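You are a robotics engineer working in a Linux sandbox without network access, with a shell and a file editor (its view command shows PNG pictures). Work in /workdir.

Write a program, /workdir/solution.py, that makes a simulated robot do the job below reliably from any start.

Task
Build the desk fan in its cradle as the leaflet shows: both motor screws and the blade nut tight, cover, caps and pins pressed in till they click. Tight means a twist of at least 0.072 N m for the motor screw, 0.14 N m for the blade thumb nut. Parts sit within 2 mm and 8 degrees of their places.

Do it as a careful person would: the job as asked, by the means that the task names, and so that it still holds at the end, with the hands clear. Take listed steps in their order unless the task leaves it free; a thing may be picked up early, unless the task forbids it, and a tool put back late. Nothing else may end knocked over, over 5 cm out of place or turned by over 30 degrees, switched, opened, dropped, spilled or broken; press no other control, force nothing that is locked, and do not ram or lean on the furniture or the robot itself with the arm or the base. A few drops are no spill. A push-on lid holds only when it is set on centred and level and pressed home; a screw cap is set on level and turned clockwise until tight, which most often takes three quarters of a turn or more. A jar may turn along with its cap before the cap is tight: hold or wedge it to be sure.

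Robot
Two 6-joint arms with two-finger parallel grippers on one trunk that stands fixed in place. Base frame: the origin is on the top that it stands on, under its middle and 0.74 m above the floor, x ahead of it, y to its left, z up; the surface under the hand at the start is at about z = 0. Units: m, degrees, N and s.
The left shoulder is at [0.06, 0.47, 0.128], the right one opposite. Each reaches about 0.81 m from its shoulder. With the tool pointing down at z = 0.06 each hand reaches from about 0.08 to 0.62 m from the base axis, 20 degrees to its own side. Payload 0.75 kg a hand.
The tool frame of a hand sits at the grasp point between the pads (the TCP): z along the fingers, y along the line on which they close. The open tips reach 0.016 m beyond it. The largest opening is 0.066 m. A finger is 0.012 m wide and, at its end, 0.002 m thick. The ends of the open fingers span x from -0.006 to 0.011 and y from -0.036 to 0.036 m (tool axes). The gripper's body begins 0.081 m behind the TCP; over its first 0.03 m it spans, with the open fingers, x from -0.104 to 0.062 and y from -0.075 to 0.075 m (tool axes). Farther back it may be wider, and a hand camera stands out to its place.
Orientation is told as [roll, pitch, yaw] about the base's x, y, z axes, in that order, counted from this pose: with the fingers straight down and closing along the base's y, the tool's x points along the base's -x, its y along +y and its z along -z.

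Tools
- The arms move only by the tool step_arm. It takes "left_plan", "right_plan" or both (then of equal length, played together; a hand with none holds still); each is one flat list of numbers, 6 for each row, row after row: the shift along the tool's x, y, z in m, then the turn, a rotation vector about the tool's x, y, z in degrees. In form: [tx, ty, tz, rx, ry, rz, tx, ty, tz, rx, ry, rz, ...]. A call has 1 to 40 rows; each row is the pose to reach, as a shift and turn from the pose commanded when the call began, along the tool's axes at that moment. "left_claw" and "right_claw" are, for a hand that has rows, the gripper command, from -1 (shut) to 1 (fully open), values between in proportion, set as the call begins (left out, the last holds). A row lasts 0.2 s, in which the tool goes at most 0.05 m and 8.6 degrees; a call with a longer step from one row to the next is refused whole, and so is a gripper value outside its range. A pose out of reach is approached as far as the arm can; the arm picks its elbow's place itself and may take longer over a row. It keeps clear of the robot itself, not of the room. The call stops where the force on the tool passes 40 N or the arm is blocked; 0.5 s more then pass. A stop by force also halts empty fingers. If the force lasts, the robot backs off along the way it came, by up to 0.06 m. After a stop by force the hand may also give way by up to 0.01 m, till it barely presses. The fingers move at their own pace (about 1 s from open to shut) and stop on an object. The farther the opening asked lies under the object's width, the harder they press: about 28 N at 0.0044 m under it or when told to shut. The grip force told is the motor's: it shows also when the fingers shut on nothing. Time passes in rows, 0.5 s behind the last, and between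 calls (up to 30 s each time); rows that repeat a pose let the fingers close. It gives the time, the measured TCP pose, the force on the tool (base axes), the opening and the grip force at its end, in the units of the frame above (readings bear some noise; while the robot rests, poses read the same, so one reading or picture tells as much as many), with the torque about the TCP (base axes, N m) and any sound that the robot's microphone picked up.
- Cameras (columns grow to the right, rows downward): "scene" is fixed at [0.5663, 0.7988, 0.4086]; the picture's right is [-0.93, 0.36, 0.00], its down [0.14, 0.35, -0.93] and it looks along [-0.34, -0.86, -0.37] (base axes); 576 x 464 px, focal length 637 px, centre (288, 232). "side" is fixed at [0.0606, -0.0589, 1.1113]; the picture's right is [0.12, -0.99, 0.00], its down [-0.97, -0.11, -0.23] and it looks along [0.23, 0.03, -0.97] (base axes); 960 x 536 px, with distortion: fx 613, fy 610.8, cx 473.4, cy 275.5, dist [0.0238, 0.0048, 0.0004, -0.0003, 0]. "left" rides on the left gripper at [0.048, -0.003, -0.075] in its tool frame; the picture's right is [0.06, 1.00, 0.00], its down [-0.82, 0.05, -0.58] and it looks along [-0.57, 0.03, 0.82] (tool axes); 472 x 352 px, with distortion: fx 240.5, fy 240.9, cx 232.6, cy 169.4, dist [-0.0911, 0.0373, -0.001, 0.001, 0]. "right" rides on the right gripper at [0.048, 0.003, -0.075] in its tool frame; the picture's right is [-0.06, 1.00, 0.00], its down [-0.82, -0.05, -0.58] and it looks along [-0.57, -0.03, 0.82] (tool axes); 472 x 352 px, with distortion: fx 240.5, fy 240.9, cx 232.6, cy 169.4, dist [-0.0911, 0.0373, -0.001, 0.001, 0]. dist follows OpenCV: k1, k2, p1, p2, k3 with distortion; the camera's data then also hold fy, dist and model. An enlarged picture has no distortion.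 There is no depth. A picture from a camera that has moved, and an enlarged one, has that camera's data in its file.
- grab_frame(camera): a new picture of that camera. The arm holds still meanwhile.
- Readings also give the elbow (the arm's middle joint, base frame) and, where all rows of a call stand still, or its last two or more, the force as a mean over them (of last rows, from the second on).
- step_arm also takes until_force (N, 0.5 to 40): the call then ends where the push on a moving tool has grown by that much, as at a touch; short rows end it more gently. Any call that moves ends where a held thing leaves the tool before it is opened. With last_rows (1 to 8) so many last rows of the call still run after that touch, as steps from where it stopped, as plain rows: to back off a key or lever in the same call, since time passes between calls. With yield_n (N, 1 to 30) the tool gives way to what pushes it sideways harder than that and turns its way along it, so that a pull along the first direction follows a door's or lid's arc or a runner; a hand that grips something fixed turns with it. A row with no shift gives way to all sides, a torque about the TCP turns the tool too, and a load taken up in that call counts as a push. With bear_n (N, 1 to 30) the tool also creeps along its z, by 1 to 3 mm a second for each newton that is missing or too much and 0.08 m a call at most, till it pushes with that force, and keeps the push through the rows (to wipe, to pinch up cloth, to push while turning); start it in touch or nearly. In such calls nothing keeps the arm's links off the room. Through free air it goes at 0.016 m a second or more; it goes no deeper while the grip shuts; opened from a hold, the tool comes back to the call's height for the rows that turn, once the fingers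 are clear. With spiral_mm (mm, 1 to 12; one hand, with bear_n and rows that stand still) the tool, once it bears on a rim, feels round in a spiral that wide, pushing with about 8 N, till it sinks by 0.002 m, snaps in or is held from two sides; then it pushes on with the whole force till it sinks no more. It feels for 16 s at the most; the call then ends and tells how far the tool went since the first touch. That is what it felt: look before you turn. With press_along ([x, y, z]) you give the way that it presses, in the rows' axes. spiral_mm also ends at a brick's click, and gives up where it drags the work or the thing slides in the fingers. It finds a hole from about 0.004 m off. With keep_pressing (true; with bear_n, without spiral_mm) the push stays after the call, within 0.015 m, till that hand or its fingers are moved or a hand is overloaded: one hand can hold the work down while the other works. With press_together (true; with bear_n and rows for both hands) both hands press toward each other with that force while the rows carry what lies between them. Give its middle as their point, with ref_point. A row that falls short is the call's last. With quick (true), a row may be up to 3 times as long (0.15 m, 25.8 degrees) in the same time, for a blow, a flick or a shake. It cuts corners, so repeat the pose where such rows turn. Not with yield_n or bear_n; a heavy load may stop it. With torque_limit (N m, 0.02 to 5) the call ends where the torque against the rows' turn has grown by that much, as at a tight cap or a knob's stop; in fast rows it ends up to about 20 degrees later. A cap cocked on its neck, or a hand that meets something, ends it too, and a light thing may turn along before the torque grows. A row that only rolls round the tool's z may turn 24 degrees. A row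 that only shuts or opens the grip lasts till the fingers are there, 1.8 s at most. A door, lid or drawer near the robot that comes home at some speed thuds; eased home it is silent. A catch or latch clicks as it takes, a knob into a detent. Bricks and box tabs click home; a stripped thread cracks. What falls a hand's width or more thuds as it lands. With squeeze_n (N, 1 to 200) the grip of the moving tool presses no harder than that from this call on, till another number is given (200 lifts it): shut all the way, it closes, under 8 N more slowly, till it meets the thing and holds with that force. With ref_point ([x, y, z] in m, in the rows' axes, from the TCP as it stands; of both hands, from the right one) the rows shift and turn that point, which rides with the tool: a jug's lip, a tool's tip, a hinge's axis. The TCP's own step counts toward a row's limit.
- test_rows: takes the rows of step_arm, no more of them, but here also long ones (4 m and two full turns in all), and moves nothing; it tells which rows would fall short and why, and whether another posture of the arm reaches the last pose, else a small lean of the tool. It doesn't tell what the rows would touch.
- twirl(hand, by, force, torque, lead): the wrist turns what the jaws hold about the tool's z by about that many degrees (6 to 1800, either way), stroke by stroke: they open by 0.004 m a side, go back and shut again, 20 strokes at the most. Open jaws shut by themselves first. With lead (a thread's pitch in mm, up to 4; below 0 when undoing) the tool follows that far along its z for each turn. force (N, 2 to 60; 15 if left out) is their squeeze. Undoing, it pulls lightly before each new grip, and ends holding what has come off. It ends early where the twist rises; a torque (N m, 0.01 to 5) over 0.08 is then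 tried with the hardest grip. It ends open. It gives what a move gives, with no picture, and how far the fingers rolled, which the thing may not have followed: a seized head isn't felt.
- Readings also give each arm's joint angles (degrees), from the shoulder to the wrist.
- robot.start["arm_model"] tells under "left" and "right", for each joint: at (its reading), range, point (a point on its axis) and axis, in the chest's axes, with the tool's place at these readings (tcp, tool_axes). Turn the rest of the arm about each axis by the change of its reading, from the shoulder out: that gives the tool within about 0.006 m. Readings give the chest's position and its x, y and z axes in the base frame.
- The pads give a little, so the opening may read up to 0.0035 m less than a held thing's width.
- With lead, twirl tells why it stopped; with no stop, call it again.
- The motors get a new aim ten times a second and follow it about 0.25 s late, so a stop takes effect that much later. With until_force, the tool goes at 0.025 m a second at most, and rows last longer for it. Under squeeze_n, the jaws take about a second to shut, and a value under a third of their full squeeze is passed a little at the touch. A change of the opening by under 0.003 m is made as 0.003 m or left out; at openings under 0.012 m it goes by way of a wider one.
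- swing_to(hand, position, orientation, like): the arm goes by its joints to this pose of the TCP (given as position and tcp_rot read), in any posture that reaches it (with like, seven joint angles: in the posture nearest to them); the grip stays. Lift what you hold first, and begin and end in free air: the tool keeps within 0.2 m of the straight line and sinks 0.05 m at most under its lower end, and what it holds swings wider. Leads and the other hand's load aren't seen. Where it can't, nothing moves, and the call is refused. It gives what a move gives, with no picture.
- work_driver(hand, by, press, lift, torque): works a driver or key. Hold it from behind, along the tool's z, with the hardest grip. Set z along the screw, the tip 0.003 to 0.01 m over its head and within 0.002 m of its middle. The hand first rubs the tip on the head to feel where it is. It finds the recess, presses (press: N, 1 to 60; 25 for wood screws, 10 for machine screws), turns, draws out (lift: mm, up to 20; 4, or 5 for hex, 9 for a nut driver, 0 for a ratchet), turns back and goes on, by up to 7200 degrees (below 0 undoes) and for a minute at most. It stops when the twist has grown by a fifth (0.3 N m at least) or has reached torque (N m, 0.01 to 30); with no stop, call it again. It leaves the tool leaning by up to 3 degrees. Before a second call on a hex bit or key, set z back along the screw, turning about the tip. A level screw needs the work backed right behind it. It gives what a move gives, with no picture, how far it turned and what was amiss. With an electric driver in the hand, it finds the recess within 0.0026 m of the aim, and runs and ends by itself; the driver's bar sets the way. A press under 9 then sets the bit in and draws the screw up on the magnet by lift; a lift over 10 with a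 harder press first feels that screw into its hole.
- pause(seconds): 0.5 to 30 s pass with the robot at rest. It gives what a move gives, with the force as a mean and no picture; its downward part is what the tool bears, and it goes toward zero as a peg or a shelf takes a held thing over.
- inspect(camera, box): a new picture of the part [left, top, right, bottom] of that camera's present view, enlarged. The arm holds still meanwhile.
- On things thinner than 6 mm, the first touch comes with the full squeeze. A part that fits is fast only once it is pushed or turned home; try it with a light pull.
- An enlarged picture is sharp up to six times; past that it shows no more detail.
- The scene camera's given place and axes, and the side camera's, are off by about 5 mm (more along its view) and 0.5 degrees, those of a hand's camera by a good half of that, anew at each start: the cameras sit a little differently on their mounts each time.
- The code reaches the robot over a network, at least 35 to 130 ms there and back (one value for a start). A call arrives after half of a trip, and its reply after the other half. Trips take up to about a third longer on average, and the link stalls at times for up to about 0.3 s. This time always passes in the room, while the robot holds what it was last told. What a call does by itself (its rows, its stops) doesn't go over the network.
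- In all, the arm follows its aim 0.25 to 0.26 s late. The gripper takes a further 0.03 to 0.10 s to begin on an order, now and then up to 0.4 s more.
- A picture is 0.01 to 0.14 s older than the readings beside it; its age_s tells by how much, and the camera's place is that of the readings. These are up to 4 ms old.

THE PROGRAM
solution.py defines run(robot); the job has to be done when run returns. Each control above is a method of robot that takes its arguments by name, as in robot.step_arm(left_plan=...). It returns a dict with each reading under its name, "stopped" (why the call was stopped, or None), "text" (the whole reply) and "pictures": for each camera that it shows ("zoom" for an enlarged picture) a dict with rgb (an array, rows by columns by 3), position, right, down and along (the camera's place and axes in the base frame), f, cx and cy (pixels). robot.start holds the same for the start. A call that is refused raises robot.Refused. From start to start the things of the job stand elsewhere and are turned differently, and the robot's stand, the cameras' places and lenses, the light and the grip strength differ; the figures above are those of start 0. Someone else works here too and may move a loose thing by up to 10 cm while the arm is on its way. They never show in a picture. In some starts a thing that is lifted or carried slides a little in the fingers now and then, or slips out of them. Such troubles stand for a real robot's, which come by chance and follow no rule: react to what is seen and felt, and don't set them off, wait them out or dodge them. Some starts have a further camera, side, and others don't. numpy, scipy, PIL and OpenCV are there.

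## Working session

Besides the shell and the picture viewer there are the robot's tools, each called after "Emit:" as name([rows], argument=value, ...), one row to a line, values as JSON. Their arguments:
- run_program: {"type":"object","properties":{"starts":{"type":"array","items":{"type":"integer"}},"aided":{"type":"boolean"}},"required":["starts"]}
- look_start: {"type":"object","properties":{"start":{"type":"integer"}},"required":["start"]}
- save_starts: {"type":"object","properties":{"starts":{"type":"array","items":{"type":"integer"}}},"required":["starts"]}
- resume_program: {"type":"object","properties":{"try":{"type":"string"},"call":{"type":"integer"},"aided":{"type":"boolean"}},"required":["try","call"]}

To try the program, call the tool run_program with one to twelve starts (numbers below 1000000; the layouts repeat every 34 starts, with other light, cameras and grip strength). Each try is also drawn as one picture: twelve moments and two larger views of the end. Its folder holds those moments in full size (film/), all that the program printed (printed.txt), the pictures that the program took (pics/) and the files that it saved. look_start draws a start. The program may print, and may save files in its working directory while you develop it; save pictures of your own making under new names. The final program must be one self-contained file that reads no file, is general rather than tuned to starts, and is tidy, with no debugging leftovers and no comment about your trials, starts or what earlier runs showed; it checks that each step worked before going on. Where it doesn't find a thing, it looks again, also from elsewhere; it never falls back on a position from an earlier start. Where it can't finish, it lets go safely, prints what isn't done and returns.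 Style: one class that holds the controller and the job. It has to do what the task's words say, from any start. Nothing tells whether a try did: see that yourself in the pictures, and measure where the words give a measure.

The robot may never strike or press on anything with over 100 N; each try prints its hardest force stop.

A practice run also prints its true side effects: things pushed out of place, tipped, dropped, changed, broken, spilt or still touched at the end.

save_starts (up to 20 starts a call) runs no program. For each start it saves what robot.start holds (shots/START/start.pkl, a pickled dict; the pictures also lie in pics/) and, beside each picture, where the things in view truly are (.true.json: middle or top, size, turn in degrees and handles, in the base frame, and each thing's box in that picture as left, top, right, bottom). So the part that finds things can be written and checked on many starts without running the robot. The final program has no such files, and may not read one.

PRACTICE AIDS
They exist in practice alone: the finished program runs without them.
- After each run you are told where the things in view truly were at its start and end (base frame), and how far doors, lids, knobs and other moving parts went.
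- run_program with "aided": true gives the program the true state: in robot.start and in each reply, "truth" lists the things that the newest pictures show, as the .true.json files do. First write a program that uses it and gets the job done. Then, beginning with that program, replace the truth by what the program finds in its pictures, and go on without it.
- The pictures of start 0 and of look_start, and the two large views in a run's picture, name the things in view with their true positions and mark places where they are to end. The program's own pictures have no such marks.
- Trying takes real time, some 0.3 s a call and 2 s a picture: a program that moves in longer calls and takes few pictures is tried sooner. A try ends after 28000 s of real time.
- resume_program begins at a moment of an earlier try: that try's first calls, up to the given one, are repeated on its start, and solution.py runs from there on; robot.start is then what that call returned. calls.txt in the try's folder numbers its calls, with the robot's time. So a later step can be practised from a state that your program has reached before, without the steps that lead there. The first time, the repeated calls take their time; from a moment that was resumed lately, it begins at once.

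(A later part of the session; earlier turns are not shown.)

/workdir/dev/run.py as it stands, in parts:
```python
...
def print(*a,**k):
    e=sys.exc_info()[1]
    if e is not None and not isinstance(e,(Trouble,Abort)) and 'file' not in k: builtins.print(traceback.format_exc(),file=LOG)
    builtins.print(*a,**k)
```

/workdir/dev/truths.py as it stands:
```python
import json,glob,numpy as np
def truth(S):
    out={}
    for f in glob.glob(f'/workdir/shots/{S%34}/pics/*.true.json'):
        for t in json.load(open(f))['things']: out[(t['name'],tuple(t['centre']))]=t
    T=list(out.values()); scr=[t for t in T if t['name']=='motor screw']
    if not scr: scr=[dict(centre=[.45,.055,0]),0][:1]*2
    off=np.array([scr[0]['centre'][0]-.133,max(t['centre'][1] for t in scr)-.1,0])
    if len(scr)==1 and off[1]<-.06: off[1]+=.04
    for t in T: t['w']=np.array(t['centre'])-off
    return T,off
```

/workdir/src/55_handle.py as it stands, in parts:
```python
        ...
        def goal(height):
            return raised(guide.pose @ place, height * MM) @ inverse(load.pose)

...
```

View /workdir/v/a.png

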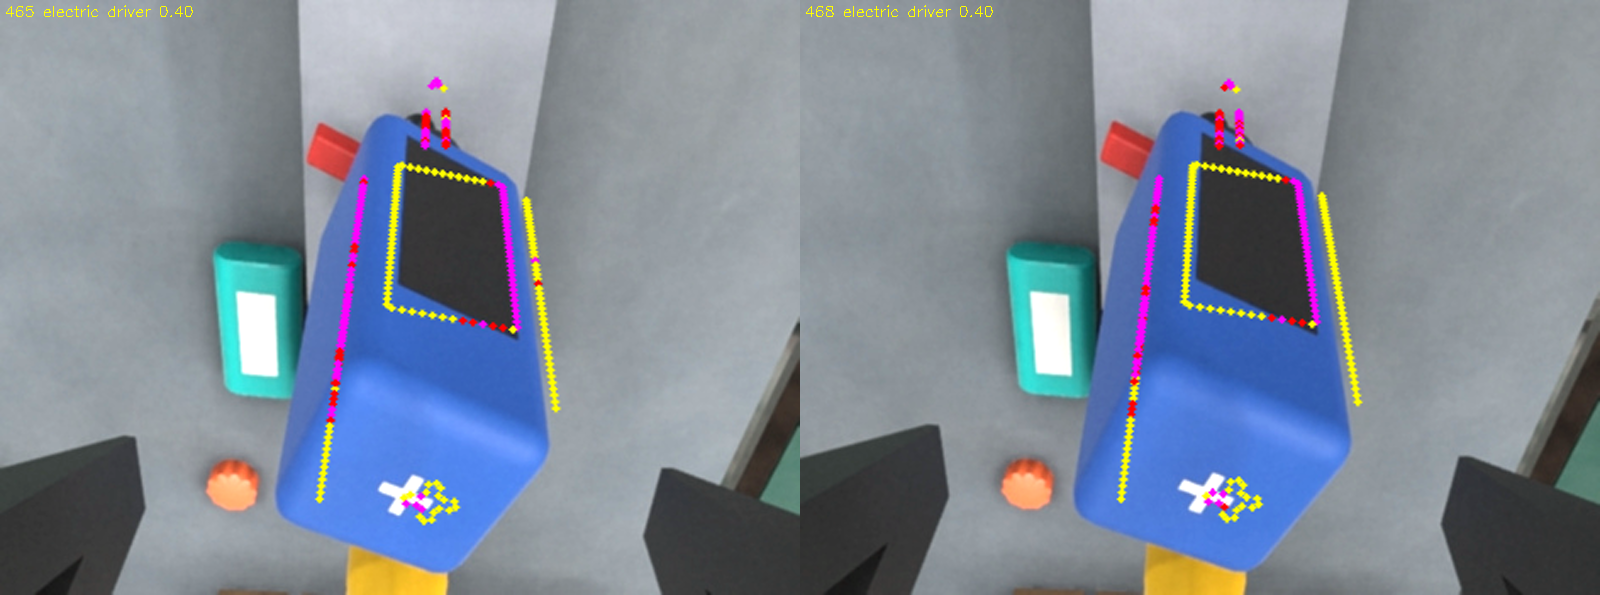

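```bash
cd /workdir/dev; ./py <<'E'
from truths import truth
for S in range(24):
    T,off=truth(S); print(S,[(np.round(t['w']/MM).tolist(),t['yaw'],t['tilt']) for t in T if 'driver' in t['name']],np.round(off/MM))
E
ls ../runs/078_start57/film; grep -h "locate electric" ../runs/07*/log.txt | cut -c1-150 | awk 'NR%2==1' | head -40
```

```text
0 [] [317. -45.   0.]
1 [([-5.0, 424.0, 159.0], 0.0, 0)] [317. -45.   0.]
2 [([-5.0, 424.0, 159.0], 0.0, 0)] [317. -45.   0.]
3 [([-5.0, 424.0, 159.0], 0.0, 0)] [267. -45.   0.]
4 [] [317.   5.   0.]
5 [] [317. -45.   0.]
6 [] [317. -45.   0.]
7 [([-5.0, 424.0, 159.0], 0.0, 0)] [317. -45.   0.]
8 [([-5.0, 424.0, 159.0], 0.0, 0)] [317. -45.   0.]
9 [] [317. -45.   0.]
10 [([-3.0, 428.0, 159.0], -9.0, 2)] [317. -45.   0.]
11 [([-5.0, 424.0, 159.0], 0.0, 0)] [267.   5.   0.]
12 [] [317. -45.   0.]
13 [([-5.0, 424.0, 159.0], 0.0, 0)] [317. -45.   0.]
14 [] [317. -45.   0.]
15 [] [317. -45.   0.]
16 [] [317.   5.   0.]
17 [] [267.   5.   0.]
18 [([-5.0, 424.0, 159.0], 0.0, 0)] [317. -45.   0.]
19 [] [317. -45.   0.]
20 [] [317. -45.   0.]
21 [] [317. -45.   0.]
22 [([-5.0, 424.0, 159.0], 0.0, 0)] [317. -45.   0.]
23 [] [317. -45.   0.]
00_0s.png
01_48s.png
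02_71s.png
03_108s.png
04_144s.png
05_211s.png
06_263s.png
07_403s.png
08_524s.png
09_747s.png
10_876s.png
11_977s.png
[356 568s 133r] locate electric driver 0 True share 0.83 ex 0.40 n 211 moved [-1.07  1.33 -0.69  0.51  0.42 -0.04]
[356 568s 2r] locate electric driver 0 False share 0.21 ex 0.17 n 48 moved [-0.27 -0.91 -2.27  0.16 -0.1  -0.  ]
[372 586s 7r] locate electric driver 0 False share 0.06 ex 0.05 n 13 moved [-3.75 -1.32 -0.22 -0.04 -0.03 -2.26]
[358 571s 3r] locate electric driver 0 True share 0.89 ex 0.79 n 206 moved [-0.    0.6   0.35  0.06  0.01 -0.01]
[377 632s 453r] locate electric driver 0 True share 0.88 ex 0.81 n 203 moved [ 0.11  0.09 -0.06  0.06  0.12  0.3 ]
[413 685s 469r] locate electric driver 0 True share 0.89 ex 0.82 n 205 moved [ 0.21  0.35  0.68  0.04 -0.03 -0.13]
[512 941s 633r] locate electric driver 0 True share 0.92 ex 0.84 n 212 moved [ 0.14  0.2   0.52  0.04 -0.04 -0.05]
[579 1134s 781r] locate electric driver 0 True share 0.89 ex 0.84 n 207 moved [ 0.79  0.04  0.36  0.01 -0.08  0.17]
[559 1120s 1505r] locate electric driver 0 True share 0.86 ex 0.81 n 199 moved [ 0.33 -0.35  0.34 -0.06 -0.04 -0.31]
[609 1214s 1554r] locate electric driver 0 True share 0.88 ex 0.82 n 204 moved [ 0.4  -0.09 -0.21  0.02 -0.02 -0.08]
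[446 901s 1391r] locate electric driver 0 True share 0.88 ex 0.79 n 203 moved [ 0.12  0.68  0.96  0.03 -0.01  0.06]
[437 888s 1359r] locate electric driver 0 True share 0.90 ex 0.81 n 207 moved [-3.51 -2.31  0.3  -0.37  0.73 -1.37]
[434 899s 1376r] locate electric driver 0 True share 0.88 ex 0.77 n 202 moved [-0.06  0.24  0.53  0.01  0.03 -0.14]
[571 1226s 1580r] locate electric driver 0 True share 0.87 ex 0.77 n 202 moved [ 0.12  0.09  0.62 -0.02  0.02 -0.17]
[502 1070s 1467r] locate electric driver 0 True share 0.90 ex 0.78 n 208 moved [ 0.06 -0.21  0.07 -0.06 -0.02 -0.34]
[557 1174s 1520r] locate electric driver 0 True share 0.90 ex 0.77 n 208 moved [-0.21  0.21  0.16  0.03  0.02 -0.05]
[616 1281s 1575r] locate electric driver 0 True share 0.89 ex 0.79 n 206 moved [-0.29  0.09 -0.08  0.07  0.05  0.1 ]
[468 966s 1414r] locate electric driver 0 False share 0.40 ex 0.30 n 109 moved [ 1.71 -0.77 -1.68 -0.11  0.14 -0.57]
[474 971s 1417r] locate electric driver 0 False share 0.37 ex 0.30 n 102 moved [ 1.9  -0.52 -2.16 -0.18  0.22  0.3 ]
[480 977s 1420r] locate electric driver 0 False share 0.38 ex 0.24 n 105 moved [ 1.66 -0.31 -2.14 -0.08  0.24 -0.27]
```

View /workdir/runs/078_start57/film.png

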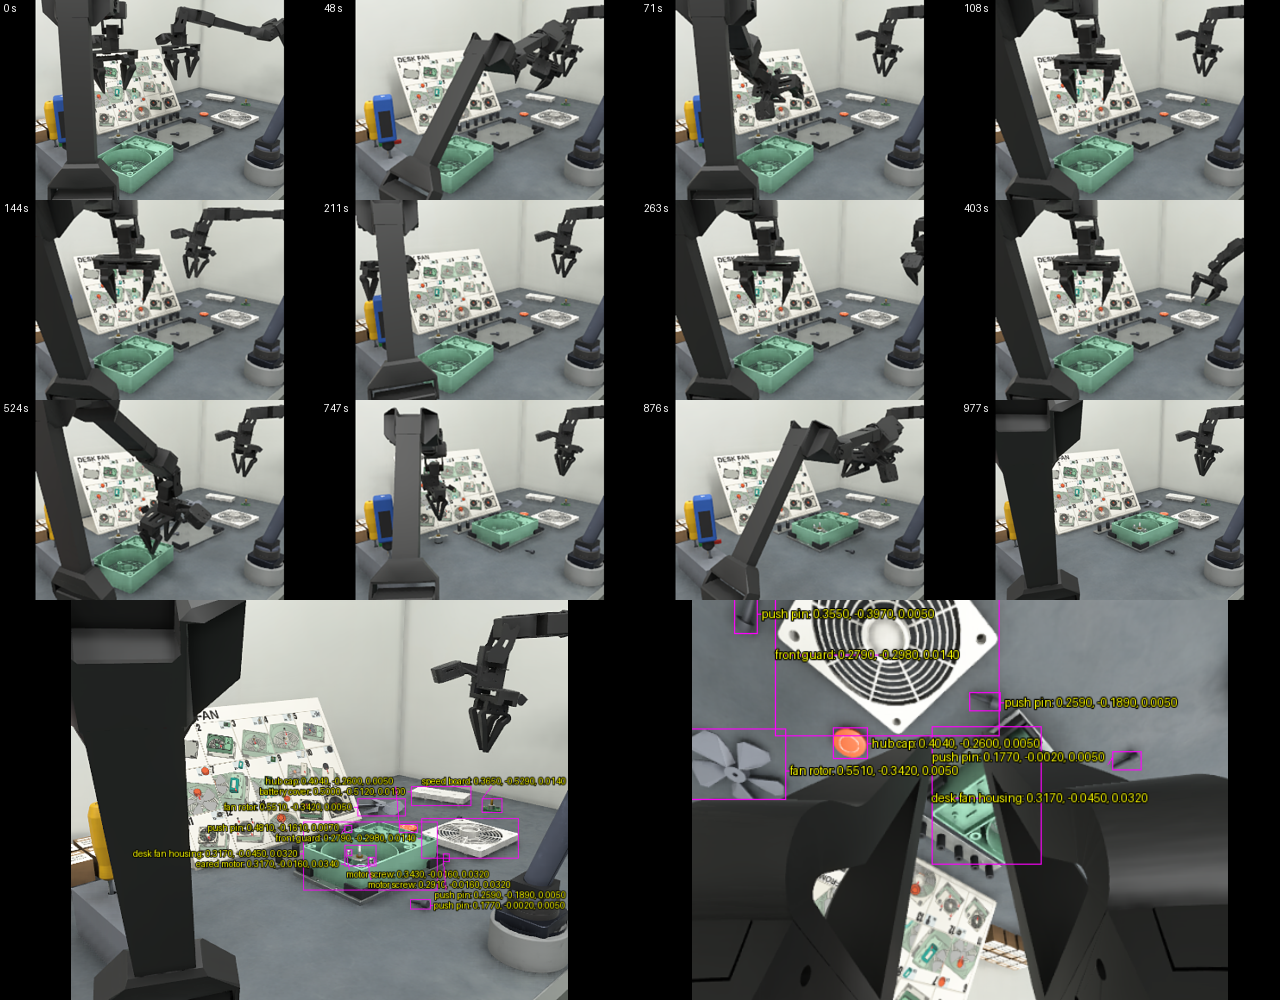

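```bash
cd /workdir/dev; ./lt 078_start34 "TROUBLE something" 9 6 | cut -c1-190; ./lt 078_start48 "TROUBLE something" 9 6 | cut -c1-190;  ./lt 078_start40 "TROUBLE" 9 6 | cut -c1-190; ./lt 078_start46 "TROUBLE" 5 9 | cut -c1-190
```

```text
[554 1111s] ===== tightening the motor screws
[554 1111s] >> pick electric driver 0 left lean 14 at [-4.5 424. 6. ]
[557 1117s] locate electric driver 0 True share 0.90 ex 0.76 n 208 moved [-1.51 1.53 0.82 0.53 0.23 0.33]
[559 1120s] locate electric driver 0 True share 0.86 ex 0.81 n 199 moved [0.33 -0.35 0.34 -0.06 -0.04 -0.31]
[561 1123s] settle 0.69
[565 1128s] settle 0.89
[569 1134s] check_load electric driver w 0.0418 share 0.93 ex 0.84 n 243 moved [2.42 -1.07 0.12 -0.15 -0.89 -0.11]
[575 1150s] press [0.9, 0.8]
[578 1157s] check_load electric driver w 0.0418 share 0.93 ex 0.79 n 247 moved [2.39 -0.98 0.06 -0.12 -0.8 -0.18]
[583 1165s] TROUBLE something holds the left arm back
[583 1165s] >> recover
[590 1180s] >> insert electric driver [-6.45 425.81 6.34 0. 0. 0. ]
[593 1187s] check_load electric driver w 0.0418 share 0.91 ex 0.79 n 240 moved [2.47 -0.97 0.17 -0.12 -0.77 -0.3 ]
[596 1190s] check_load electric driver w 0.0418 share 0.94 ex 0.83 n 246 moved [2.65 -0.83 0.22 -0.07 -0.84 -0.19]
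[597 1192s] settle 0.25
[601 1201s] lower -0.1 off [-1.04 -0.87 -0.09 -0.05 0.37 0.29] xy [-1.04 -0.87]
[496 1056s] ===== tightening the motor screws
[496 1056s] >> pick electric driver 0 left lean 14 at [-4.5 424. 6. ]
[500 1066s] locate electric driver 0 True share 0.89 ex 0.79 n 207 moved [-0.19 1.9 -0.36 0.5 -0.04 0.23]
[502 1070s] locate electric driver 0 True share 0.90 ex 0.78 n 208 moved [0.06 -0.21 0.07 -0.06 -0.02 -0.34]
[503 1072s] settle 0.84
[507 1077s] settle 1.42
[511 1084s] check_load electric driver w 0.0418 share 0.91 ex 0.80 n 231 moved [2.74 -0.24 0.19 0.02 -1.05 -0.1 ]
[517 1100s] press [-0.5, -0.6]
[520 1107s] check_load electric driver w 0.0418 share 0.94 ex 0.69 n 246 moved [2.43 -0.15 0.02 0.05 -0.94 0.05]
[526 1117s] TROUBLE something holds the left arm back
[526 1117s] >> recover
[533 1132s] >> insert electric driver [-4.71 424.15 6.08 0. 0. 0. ]
[536 1139s] check_load electric driver w 0.0418 share 0.92 ex 0.72 n 238 moved [2.18 -0.13 0.13 0.05 -0.85 -0.2 ]
[539 1142s] check_load electric driver w 0.0418 share 0.91 ex 0.73 n 234 moved [2.27 -0.24 0.16 0.01 -0.88 -0.27]
[545 1151s] settle 0.20
[549 1161s] lower 0.1 off [0.61 0.21 0.05 0.06 -0.09 0.35] xy [0.61 0.21]
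[552 1168s] >> pick electric driver 0 left lean 14 at [-4.71 424.15 6.08]
[555 1170s] locate electric driver 0 True share 0.86 ex 0.79 n 199 moved [-0.47 0.17 -0.46 0.13 0.02 0.67]
[557 1174s] locate electric driver 0 True share 0.90 ex 0.77 n 208 moved [-0.21 0.21 0.16 0.03 0.02 -0.05]
[559 1177s] settle 0.69
[561 1180s] settle 0.44
[565 1186s] check_load electric driver w 0.0418 share 0.93 ex 0.79 n 235 moved [0.2 0.18 -0.11 0.19 0.12 -0.3 ]
[571 1202s] press [-0.6, -0.7]
[574 1209s] check_load electric driver w 0.0418 share 0.95 ex 0.75 n 242 moved [0.11 0.16 -0.19 0.18 0.14 -0.38]
[580 1218s] TROUBLE something holds the left arm back
[580 1218s] >> recover
[587 1234s] >> insert electric driver [-4.36 425.19 6.24 0. 0. 0. ]
[590 1240s] check_load electric driver w 0.0418 share 0.92 ex 0.78 n 233 moved [-0.23 0.13 -0.2 0.17 0.25 -0.52]
[593 1243s] check_load electric driver w 0.0418 share 0.93 ex 0.74 n 234 moved [-0.2 0.12 -0.17 0.17 0.24 -0.52]
[604 1258s] settle 1.24
[608 1268s] lower -0.2 off [0.94 0.11 -0.16 0.15 0.1 -0.03] xy [0.94 0.11]
[678 1317s] press [0.0]
[688 1334s] settle 0.50
[690 1336s] press [0.1]
[696 1348s] settle 0.47
[698 1350s] press [-0.4]
[704 1362s] settle 0.56
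[706 1364s] press [0.0]
[712 1376s] settle 0.63
[714 1378s] press [-0.8]
[715 1382s] TROUBLE stopped in row 7 (left hand): the torque grew by the amount asked; the commanded pose is now the measured one
[724 1394s] tighten True
[728 1399s] ===== battery
[728 1399s] >> set_aside battery 6
[728 1399s] >> pick battery 6 left rough lean 0 at [202.22 424.85 0.14]
[743 1424s] locate battery 6 True share 1.00 ex 0.91 n 155 moved [0.09 -0.05 0.8 -0.02 -0.39 -0.1 ] ERR [1.3 0.8 0.9]
[745 1427s] locate battery 6 True share 1.00 ex 0.85 n 155 moved [-0.07 0.31 1.11 0.02 0.03 0.14] ERR [1. 0.9 1.3]
--
[1200 2215s] lower 0.0 off [0.29 0.01 -1.34 0.12 -0.25 0.02] xy [-0.68 1.2 ]
[1203 2220s] >> find push pin 16
[1210 2241s] examine [-139. 46.] [0] (12,) like 0.81 -> push pin [-141.69 45.05 5. ] tilt 80 yaw -63 ERR [0.3 0. 0. ]
[1210 2241s] >> pick push pin 16 right lean 20 at [-148.88 59.07 2.22]
[1223 2274s] locate push pin 16 True share 0.94 ex 0.81 n 128 moved [0.58 -0.13 -0.26 -0.19 -0.15 -0. ] ERR [0.2 0.4 0.5]
[1225 2276s] locate push pin 16 True share 0.95 ex 0.80 n 124 moved [0.6 0.06 0.32 -0.05 0.05 0. ] ERR [0.2 0.2 0.7]
[1226 2278s] settle 0.52
[1227 2280s] settle 0.57
[1230 2283s] check_load push pin w 0.0116 share 0.97 ex 0.72 n 99 moved [0.72 -0.75 -0.14 0.51 -0.6 0. ] ERR [-0.1 -0.1 1.3]
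[1230 2283s] TROUBLE the push pin has turned in the fingers
[1230 2283s] >> recover
[1234 2288s] check_load push pin w 0.0116 share 0.96 ex 0.72 n 98 moved [0.74 -0.78 -0.13 0.47 -0.6 0. ] ERR [0.4 0.8 1.4]
[1236 2292s] lower 0.2 off [0.06 0.8 0.84 0.23 0.32 0.18] xy [-0.33 -1.09]
[1239 2297s] >> find push pin 16
[1244 2308s] examine [-141. 46.] [0] (12,) like 0.81 -> push pin [-142.35 43.64 5. ] tilt 80 yaw -62 ERR [-0.4 -0.4 0. ]
[1244 2308s] >> pick push pin 16 right lean 20 at [-149.64 57.61 2.22]
[657 1283s] press [-0.3]
[665 1298s] settle 0.32
[667 1301s] press [-0.3]
[674 1314s] settle 0.28
[676 1317s] press [-0.2]
[677 1320s] TROUBLE stopped in row 7 (left hand): the torque grew by the amount asked; the commanded pose is now the measured one
[685 1331s] tighten True
[689 1338s] ===== battery
[689 1338s] >> set_aside battery 6
[689 1338s] >> pick battery 6 left rough lean 0 at [214.51 381.32 0.18]
[704 1364s] locate battery 6 True share 1.00 ex 0.87 n 155 moved [-0.31 -0. 0.98 -0.03 -0.43 0.01] ERR [1.2 -0.7 1.2]
[706 1367s] locate battery 6 True share 1.00 ex 0.92 n 155 moved [-0.28 0.07 1.24 0.09 -0.28 0. ] ERR [0.8 -0.7 1.4]
[708 1370s] settle 0.41
[712 1375s] settle 0.48
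[715 1379s] check_load battery w 0.0361 share 0.99 ex 0.89 n 142 moved [0.29 -0.2 0.56 -0.1 -0.11 -0.54] ERR [0.7 -0.3 0.9]
--
[1111 2079s] TEXT heard: snap
[1113 2082s] press [2.0, -0.3, -0.6, -1.1, -6.6, -7.4, -7.5]
[1115 2086s] thumb push pin 15 True
[1115 2086s] >> pick push pin 16 right lean 30 at [145.12 -306.01 12.16]
[1129 2106s] locate push pin 16 False share 0.26 ex 0.17 n 41 moved [-0.08 0.41 0.17 2.03 0.54 -0. ] ERR [-1.4 -20.3 -6.8]
[1129 2106s] TROUBLE the push pin isn't where it was
[1129 2106s] >> recover
[1129 2106s] >> find push pin 16
[1134 2116s] examine [146. -290.] [0] (12,) like 0.26 -> None
[1138 2131s] settle 0.52
[1145 2139s] settle 0.30
[1149 2139s] changes push pin 16 []
[1153 2151s] examine [146. -290.] [0] (35, np.False_) like 0.76 -> push pin [147.14 -270.95 16. ] tilt 180 yaw 76 ERR [0.1 -0.9 0. ]
[1153 2151s] >> set_aside push pin 16
[1153 2151s] >> pick push pin 16 right rough lean 30 at [147.14 -270.95 32. ]
```

```bash
cd /workdir/dev; awk '$1>=576 && $1<=584' ../runs/078_start34/joints.txt | python3 -c "
import sys,numpy as np
np.set_printoptions(precision=2,suppress=True,linewidth=200)
for l in sys.stdin:
    w=l.split(); v=np.array(w[5:],float).reshape(4,6); print(w[:5],'goal',v[1],'got-goal',v[2]-v[1],'aim-goal',v[3]-v[1])
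"; awk '$1>=518 && $1<=527' ../runs/078_start48/joints.txt | python3 -c "
import sys,numpy as np
np.set_printoptions(precision=2,suppress=True,linewidth=200)
for l in sys.stdin:
    w=l.split(); v=np.array(w[5:],float).reshape(4,6); print(w[:5],'goal',v[1],'got-goal',v[2]-v[1],'aim-goal',v[3]-v[1])
"; ./lt 078_start40 "check_load push pin w 0.0116 share 0.97" 30 30 | cut -c1-170 | grep -v "settle\|locate"
```

```text
['576', 'left', 'drive_screw', '27', '0'] goal [-58.43  37.54  34.75   0.47  94.44  -0.08] got-goal [-0.64  0.66 -0.01  0.7   0.05 -0.38] aim-goal [-0.61  0.29 -0.35  0.35  0.17 -0.31]
['579', 'left', 'drive_screw', '4', '0'] goal [-58.42  35.24  42.98   0.44  88.42  -0.18] got-goal [-0.4   0.77 -0.44  0.53  0.46 -0.01] aim-goal [-0.22 -0.36 -0.66  0.    0.39 -0.13]
['580', 'left', 'settle', '1', '0'] goal [-58.42  35.17  43.3    0.44  88.17  -0.19] got-goal [-0.14  0.81 -0.6   0.16  0.53 -0.12] aim-goal [ 0.01 -0.59 -0.79 -0.23  0.42 -0.14]
['581', 'left', 'settle', '1', '0'] goal [-58.42  35.17  43.3    0.44  88.17  -0.19] got-goal [-0.05  0.6  -0.14 -0.04  0.2  -0.09] aim-goal [ 0.1  -1.03 -0.47 -0.31  0.2  -0.07]
['582', 'left', 'settle', '1', '0'] goal [-58.42  35.17  43.3    0.44  88.17  -0.19] got-goal [-0.04  0.37  0.13 -0.05 -0.05 -0.07] aim-goal [ 0.12 -1.41 -0.3  -0.28  0.03 -0.04]
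['583', 'left', 'settle', '1', '0'] goal [-58.42  35.17  43.3    0.44  88.17  -0.19] got-goal [-0.04  0.3  -1.57  0.1   0.48 -0.02] aim-goal [ 0.14 -1.42 -1.66 -0.24  0.34 -0.03]
['584', 'left', 'recover', '1', '1'] goal [-58.45  35.47  41.73   0.54  88.65  -0.21] got-goal [ 0.01 -0.07 -0.    0.    0.22 -0.  ] aim-goal [-0.07 -0.5  -0.39 -0.09  0.13 -0.25]
['518', 'left', 'drive_screw', '27', '0'] goal [-58.72  39.79  30.6   -0.52  96.9    0.07] got-goal [-0.38  2.11 -3.34  0.67  2.26 -0.17] aim-goal [-0.42  1.64 -3.12  0.21  2.01 -0.06]
['521', 'left', 'drive_screw', '4', '0'] goal [-58.71  36.95  39.91  -0.58  90.33   0.28] got-goal [-0.21  1.82 -1.97  0.43  1.37 -0.04] aim-goal [-0.06  0.12 -1.64 -0.04  1.03 -0.  ]
['522', 'left', 'settle', '1', '0'] goal [-58.71  36.86  40.26  -0.58  90.07   0.28] got-goal [-0.2   1.2  -0.99  0.38  0.73 -0.02] aim-goal [ 0.04 -0.6  -0.86 -0.19  0.3   0.  ]
['523', 'left', 'settle', '1', '0'] goal [-58.71  36.86  40.26  -0.58  90.07   0.28] got-goal [-0.06  0.36  0.32  0.09 -0.31  0.13] aim-goal [ 0.16 -1.55  0.23 -0.37 -0.41  0.05]
['524', 'left', 'settle', '1', '0'] goal [-58.71  36.86  40.26  -0.58  90.07   0.28] got-goal [ 0.05  0.33 -0.41 -0.19  0.17 -0.19] aim-goal [ 0.21 -1.76 -0.78 -0.44  0.08 -0.37]
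['525', 'left', 'settle', '1', '0'] goal [-58.71  36.86  40.26  -0.58  90.07   0.28] got-goal [ 0.05  0.09  0.23  0.07 -0.32 -0.07] aim-goal [ 0.2  -1.92  0.14  0.01 -0.27  0.03]
['526', 'left', 'settle', '1', '0'] goal [-58.71  36.86  40.26  -0.58  90.07   0.28] got-goal [ 0.08  0.06 -1.28  0.28  0.69  0.01] aim-goal [ 0.15 -1.73 -1.11 -0.    0.48  0.05]
['527', 'left', 'recover', '1', '1'] goal [-58.63  36.92  38.98  -0.29  90.76   0.29] got-goal [ 0.    0.02  0.15  0.11 -0.32 -0.07] aim-goal [-0.03 -0.79  0.12 -0.05 -0.38 -0.13]
[924 1716s] lower -0.8 off [0.84 -0.03 -0.82 -0.06 -0.3 -0.07] xy [-0.18 -0.82]
[938 1738s] TEXT heard: snap
[940 1742s] press [2.9, 0.8, 0.6, -0.3, -0.3, -0.3]
[942 1745s] thumb speed wheel cap 10 True
[943 1746s] ===== front guard
[946 1752s] >> pick front guard 2 right lean 0 at [18.75 -253.79 -0.08]
[959 1771s] check_load front guard w 0.0388 share 0.84 ex 0.51 n 272 moved [-0.42 -1.01 0.09 -0.01 -0.06 -0.09] ERR [-0.6 0. -0.1]
[959 1771s] >> insert front guard [-0.6 28.71 49.42 -0.05 0. 90.06]
[962 1784s] check_load front guard w 0.0388 share 0.82 ex 0.49 n 265 moved [-0.47 -0.99 0.12 -0.04 -0.05 -0.07] ERR [0.7 0.7 0.4]
[964 1786s] check_load front guard w 0.0388 share 0.83 ex 0.49 n 267 moved [-0.48 -0.99 0.1 -0.04 -0.06 -0.08] ERR [-0.1 0.2 -0. ]
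[972 1797s] lower -0.5 off [-0.03 -0.04 -0.55 -0.01 0.11 -0.1 ] xy [0.04 -0.03]
[978 1804s] ===== push pins
[978 1804s] >> pick push pin 13 right lean 20 at [-121.94 43.46 2.22]
[1000 1835s] check_load push pin w 0.0116 share 0.98 ex 0.80 n 98 moved [0.12 -0.73 0.54 0.47 0.04 -0. ] ERR [-1.2 -0.1 0. ]
[1000 1835s] >> insert push pin [57.66 -29.43 53.47 -0.01 -0.04 -69.94]
[1003 1848s] check_load push pin w 0.0116 share 0.97 ex 0.80 n 97 moved [0.28 -1. 0.69 -0.06 -0.09 0. ] ERR [-1.9 1.2 1.1]
[1005 1851s] check_load push pin w 0.0116 share 0.97 ex 0.77 n 97 moved [0.29 -0.98 0.72 -0.04 -0.09 -0. ] ERR [-1.9 1.4 1.3]
[1010 1859s] lower 3.7 off [0.23 -1.38 3.67 -0.15 -0.64 0.46] xy [-1.21 -0.69]
[1024 1883s] TEXT heard: snap
[1026 1886s] press [1.6, 0.7, -0.6, -1.3, -6.0, -8.2, -8.2, -8.2]
[1028 1890s] thumb push pin 13 True
[1028 1890s] >> set_aside push pin 14
[1028 1890s] >> pick push pin 14 right rough lean 10 at [200.1 -275.02 2.22]
[1050 1926s] check_load push pin w 0.0116 share 0.99 ex 0.89 n 122 moved [0.28 -0.95 1.04 0.09 -0.17 0. ] ERR [-1.4 1.2 0.6]
[1053 1938s] check_load push pin w 0.0116 share 0.99 ex 0.86 n 123 moved [0.07 -0.95 0.99 0.06 -0.08 0. ] ERR [-0.3 -0. -0. ]
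[1055 1942s] lower 0.4 off [0.24 0.08 1.17 0.13 0.16 0.12] xy [-1.01 -0.48]
[1058 1947s] >> find push pin 14
[1063 1960s] examine [-140. 44.] [0] (12,) like 0.82 -> push pin [-140.49 44.28 5. ] tilt 80 yaw -149 ERR [-0.5 0.3 -0. ]
[1063 1960s] >> pick push pin 14 right lean 30 at [-126.92 52.31 2.22]
[1089 2006s] check_load push pin w 0.0116 share 0.95 ex 0.76 n 84 moved [0.4 -0.91 1.35 0.21 -0.22 0. ] ERR [-1.3 -0.6 1.2]
[1089 2006s] >> insert push pin [-58.74 -29.55 53.42 -0.01 -0.04 -69.94]
[1092 2019s] check_load push pin w 0.0116 share 0.97 ex 0.72 n 86 moved [0.2 -0.93 0.79 0.11 -0.2 -0. ] ERR [-1.7 1.2 1. ]
[1094 2021s] check_load push pin w 0.0116 share 0.92 ex 0.70 n 85 moved [0.16 -0.88 0.84 0.21 -0.1 -0. ] ERR [-1.8 0.2 1. ]
[1103 2035s] lower 0.6 off [-0.16 -0.93 0.65 0.87 -0.63 0.7 ] xy [-0.93 -0.17]
[1114 2055s] TEXT heard: snap
[1116 2058s] press [1.7, -0.2, -1.0, -3.4, -8.0, -8.0, -8.0]
[1118 2062s] thumb push pin 14 True
[1118 2062s] >> pick push pin 15 right lean 10 at [214.6 -315.54 2.22]
[1142 2095s] check_load push pin w 0.0116 share 0.93 ex 0.64 n 133 moved [1.62 0.96 -1.02 -0.03 2.05 -0. ] ERR [-0.2 0.4 1.5]
[1142 2095s] >> insert push pin [-58.87 86.85 53.36 0.02 -0.05 -149.94]
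[1145 2110s] check_load push pin w 0.0116 share 0.92 ex 0.66 n 131 moved [1.78 1.01 -1.2 -0.03 -0.37 -0. ] ERR [-0.8 -0.9 0.4]
[1147 2112s] check_load push pin w 0.0116 share 0.95 ex 0.70 n 126 moved [2.01 1.05 -0.99 0.47 6.57 -0.01] ERR [-2.7 -1.1 0.6]
[1155 2125s] lower 1.2 off [2.71 1.09 1.16 -0.72 -0.46 -0.76] xy [-1.8 -2.3]
[1168 2151s] TEXT heard: snap
[1170 2154s] press [1.7, -0.1, -1.1, -7.6, -7.7, -7.7]
[1172 2158s] thumb push pin 15 True
[1172 2158s] >> set_aside push pin 16
[1172 2158s] >> pick push pin 16 left rough lean 10 at [148.81 116.93 8.25]
[1196 2201s] check_load push pin w 0.0128 share 0.94 ex 0.79 n 92 moved [-0.06 -1.1 -0.29 -1.04 1.43 -0. ] ERR [-0.2 1.5 -0.1]
[1198 2210s] check_load push pin w 0.0128 share 0.94 ex 0.86 n 92 moved [0.06 -0.96 -0.26 -0.73 1.48 -0. ] ERR [0.6 1.3 -0.1]
[1200 2215s] lower 0.0 off [0.29 0.01 -1.34 0.12 -0.25 0.02] xy [-0.68 1.2 ]
[1203 2220s] >> find push pin 16
[1210 2241s] examine [-139. 46.] [0] (12,) like 0.81 -> push pin [-141.69 45.05 5. ] tilt 80 yaw -63 ERR [0.3 0. 0. ]
[1210 2241s] >> pick push pin 16 right lean 20 at [-148.88 59.07 2.22]
[1230 2283s] check_load push pin w 0.0116 share 0.97 ex 0.72 n 99 moved [0.72 -0.75 -0.14 0.51 -0.6 0. ] ERR [-0.1 -0.1 1.3]
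[1230 2283s] TROUBLE the push pin has turned in the fingers
[1230 2283s] >> recover
[1234 2288s] check_load push pin w 0.0116 share 0.96 ex 0.72 n 98 moved [0.74 -0.78 -0.13 0.47 -0.6 0. ] ERR [0.4 0.8 1.4]
[1236 2292s] lower 0.2 off [0.06 0.8 0.84 0.23 0.32 0.18] xy [-0.33 -1.09]
[1239 2297s] >> find push pin 16
[1244 2308s] examine [-141. 46.] [0] (12,) like 0.81 -> push pin [-142.35 43.64 5. ] tilt 80 yaw -62 ERR [-0.4 -0.4 0. ]
[1244 2308s] >> pick push pin 16 right lean 20 at [-149.64 57.61 2.22]
[1267 2347s] check_load push pin w 0.0116 share 0.95 ex 0.69 n 97 moved [1.21 -0.95 -0.66 0.11 -0.41 -0. ] ERR [0.5 0.1 0.6]
[1267 2347s] >> insert push pin [57.53 86.97 53.41 -0.02 -0.04 -49.94]
[1270 2364s] check_load push pin w 0.0116 share 1.00 ex 0.81 n 100 moved [1.15 -0.98 -0.74 0.01 -0.35 0. ] ERR [-1.6 0.1 2.1]
[1272 2366s] check_load push pin w 0.0116 share 1.00 ex 0.76 n 102 moved [1.23 -0.98 -0.73 0.03 -0.46 0. ] ERR [-1.9 0.6 1.7]
[1286 2386s] lower -0.1 off [0.72 -1.28 -0.07 0.46 -1.54 0.69] xy [-0.52 -1.37]
[1306 2418s] TEXT heard: snap
[1308 2421s] press [2.3, -0.3, -1.6, -2.2, -7.6, -8.8, -8.8]
[1310 2425s] thumb push pin 16 True
[1311 2426s] ===== hub cap
[1311 2426s] >> pick hub cap 8 right lean 0 at [-197.83 -130.58 -0.02]
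[1333 2454s] check_load hub cap w 0.0358 share 0.95 ex 0.79 n 224 moved [-0.46 -0.96 -0.2 -0.02 0.07 -0. ] ERR [-0.7 -0.3 -0.7]
[1333 2454s] >> insert hub cap [-0.62 28.72 74.42 0.03 -0.05 -169.94]
[1336 2471s] check_load hub cap w 0.0358 share 0.97 ex 0.79 n 228 moved [-0.51 -0.99 -0.03 0.21 0.52 0. ] ERR [-0.9 1.4 0. ]
```

```bash
cd /workdir/dev; ./py <<'E'
rev=[[] for _ in range(6)]; same=[[] for _ in range(6)]; N=[]; far=[[] for _ in range(6)]
for f in glob.glob('/workdir/runs/07[68]*/joints.txt'):
    way={'left':np.zeros(6),'right':np.zeros(6)}; n=0
    for l in open(f):
        w=l.split(); a,goal,got,aim=np.array(w[5:],float).reshape(4,6); d=goal-a; s=np.sign(d)*(np.abs(d)>.08)
        if w[2]=='settle' and w[3]=='1':
            n+=1
            for j in range(6):
                if s[j] and way[w[1]][j]: (rev if s[j]!=way[w[1]][j] else same)[j].append(((got-goal)[j]*s[j],abs(d[j]),goal[2]))
        elif n: N.append(n); n=0
        way[w[1]]=np.where(s!=0,s,way[w[1]])
for j in range(6):
    for nm,x in (('rev',rev[j]),('same',same[j])):
        x=np.array(x); y=x[x[:,2]<55]; print(j,nm,len(x),'need',np.percentile(x[:,1],[50,90]),'over',np.percentile(x[:,0],[2,10,50,90,98]),'| stretched',len(y),np.percentile(y[:,0],[10,50,90]) if len(y) else '')
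print(np.bincount(N))
E
grep -h "settle" ../runs/078*/log.txt | awk '{v=$5+0; n++; if(v>1)a++; if(v>2)b++} END{print n,a,b}'
```

```text
0 rev 324 need [0.12 0.23] over [-0.26 -0.16 -0.08  0.06  0.17] | stretched 77 [-0.14 -0.08  0.04]
0 same 595 need [0.14 0.3 ] over [-0.35 -0.18 -0.06  0.08  0.22] | stretched 150 [-0.16 -0.05  0.06]
1 rev 496 need [0.16 0.36] over [-0.39 -0.26 -0.1   0.2   0.54] | stretched 169 [-0.3  -0.14  0.08]
1 same 1096 need [0.22 0.9 ] over [-0.64 -0.28 -0.09  0.12  0.32] | stretched 336 [-0.4  -0.1   0.18]
2 rev 748 need [0.23 0.58] over [-0.53 -0.31 -0.06  0.37  0.67] | stretched 272 [-0.38 -0.03  0.47]
2 same 1045 need [0.24 0.75] over [-0.53 -0.27 -0.06  0.28  0.56] | stretched 302 [-0.41 -0.05  0.42]
3 rev 601 need [0.17 0.36] over [-0.34 -0.21 -0.03  0.23  0.38] | stretched 173 [-0.15 -0.01  0.21]
3 same 756 need [0.17 0.43] over [-0.4  -0.24 -0.06  0.21  0.41] | stretched 189 [-0.19 -0.06  0.18]
4 rev 786 need [0.23 0.49] over [-0.43 -0.28 -0.05  0.33  0.57] | stretched 290 [-0.35 -0.03  0.45]
4 same 1035 need [0.25 1.29] over [-0.47 -0.28 -0.02  0.33  0.52] | stretched 307 [-0.33 -0.01  0.41]
5 rev 771 need [0.19 0.4 ] over [-0.44 -0.28 -0.07  0.23  0.4 ] | stretched 208 [-0.21 -0.02  0.23]
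5 same 770 need [0.17 0.36] over [-0.37 -0.22 -0.03  0.3   0.5 ] | stretched 199 [-0.18 -0.05  0.25]
[  0 204 110 119  42  27  19  13  13  14  65   0   0   0   0   0   0   1   0   0   3   1   1   0   0   0   2   1   1]
514 41 3
```

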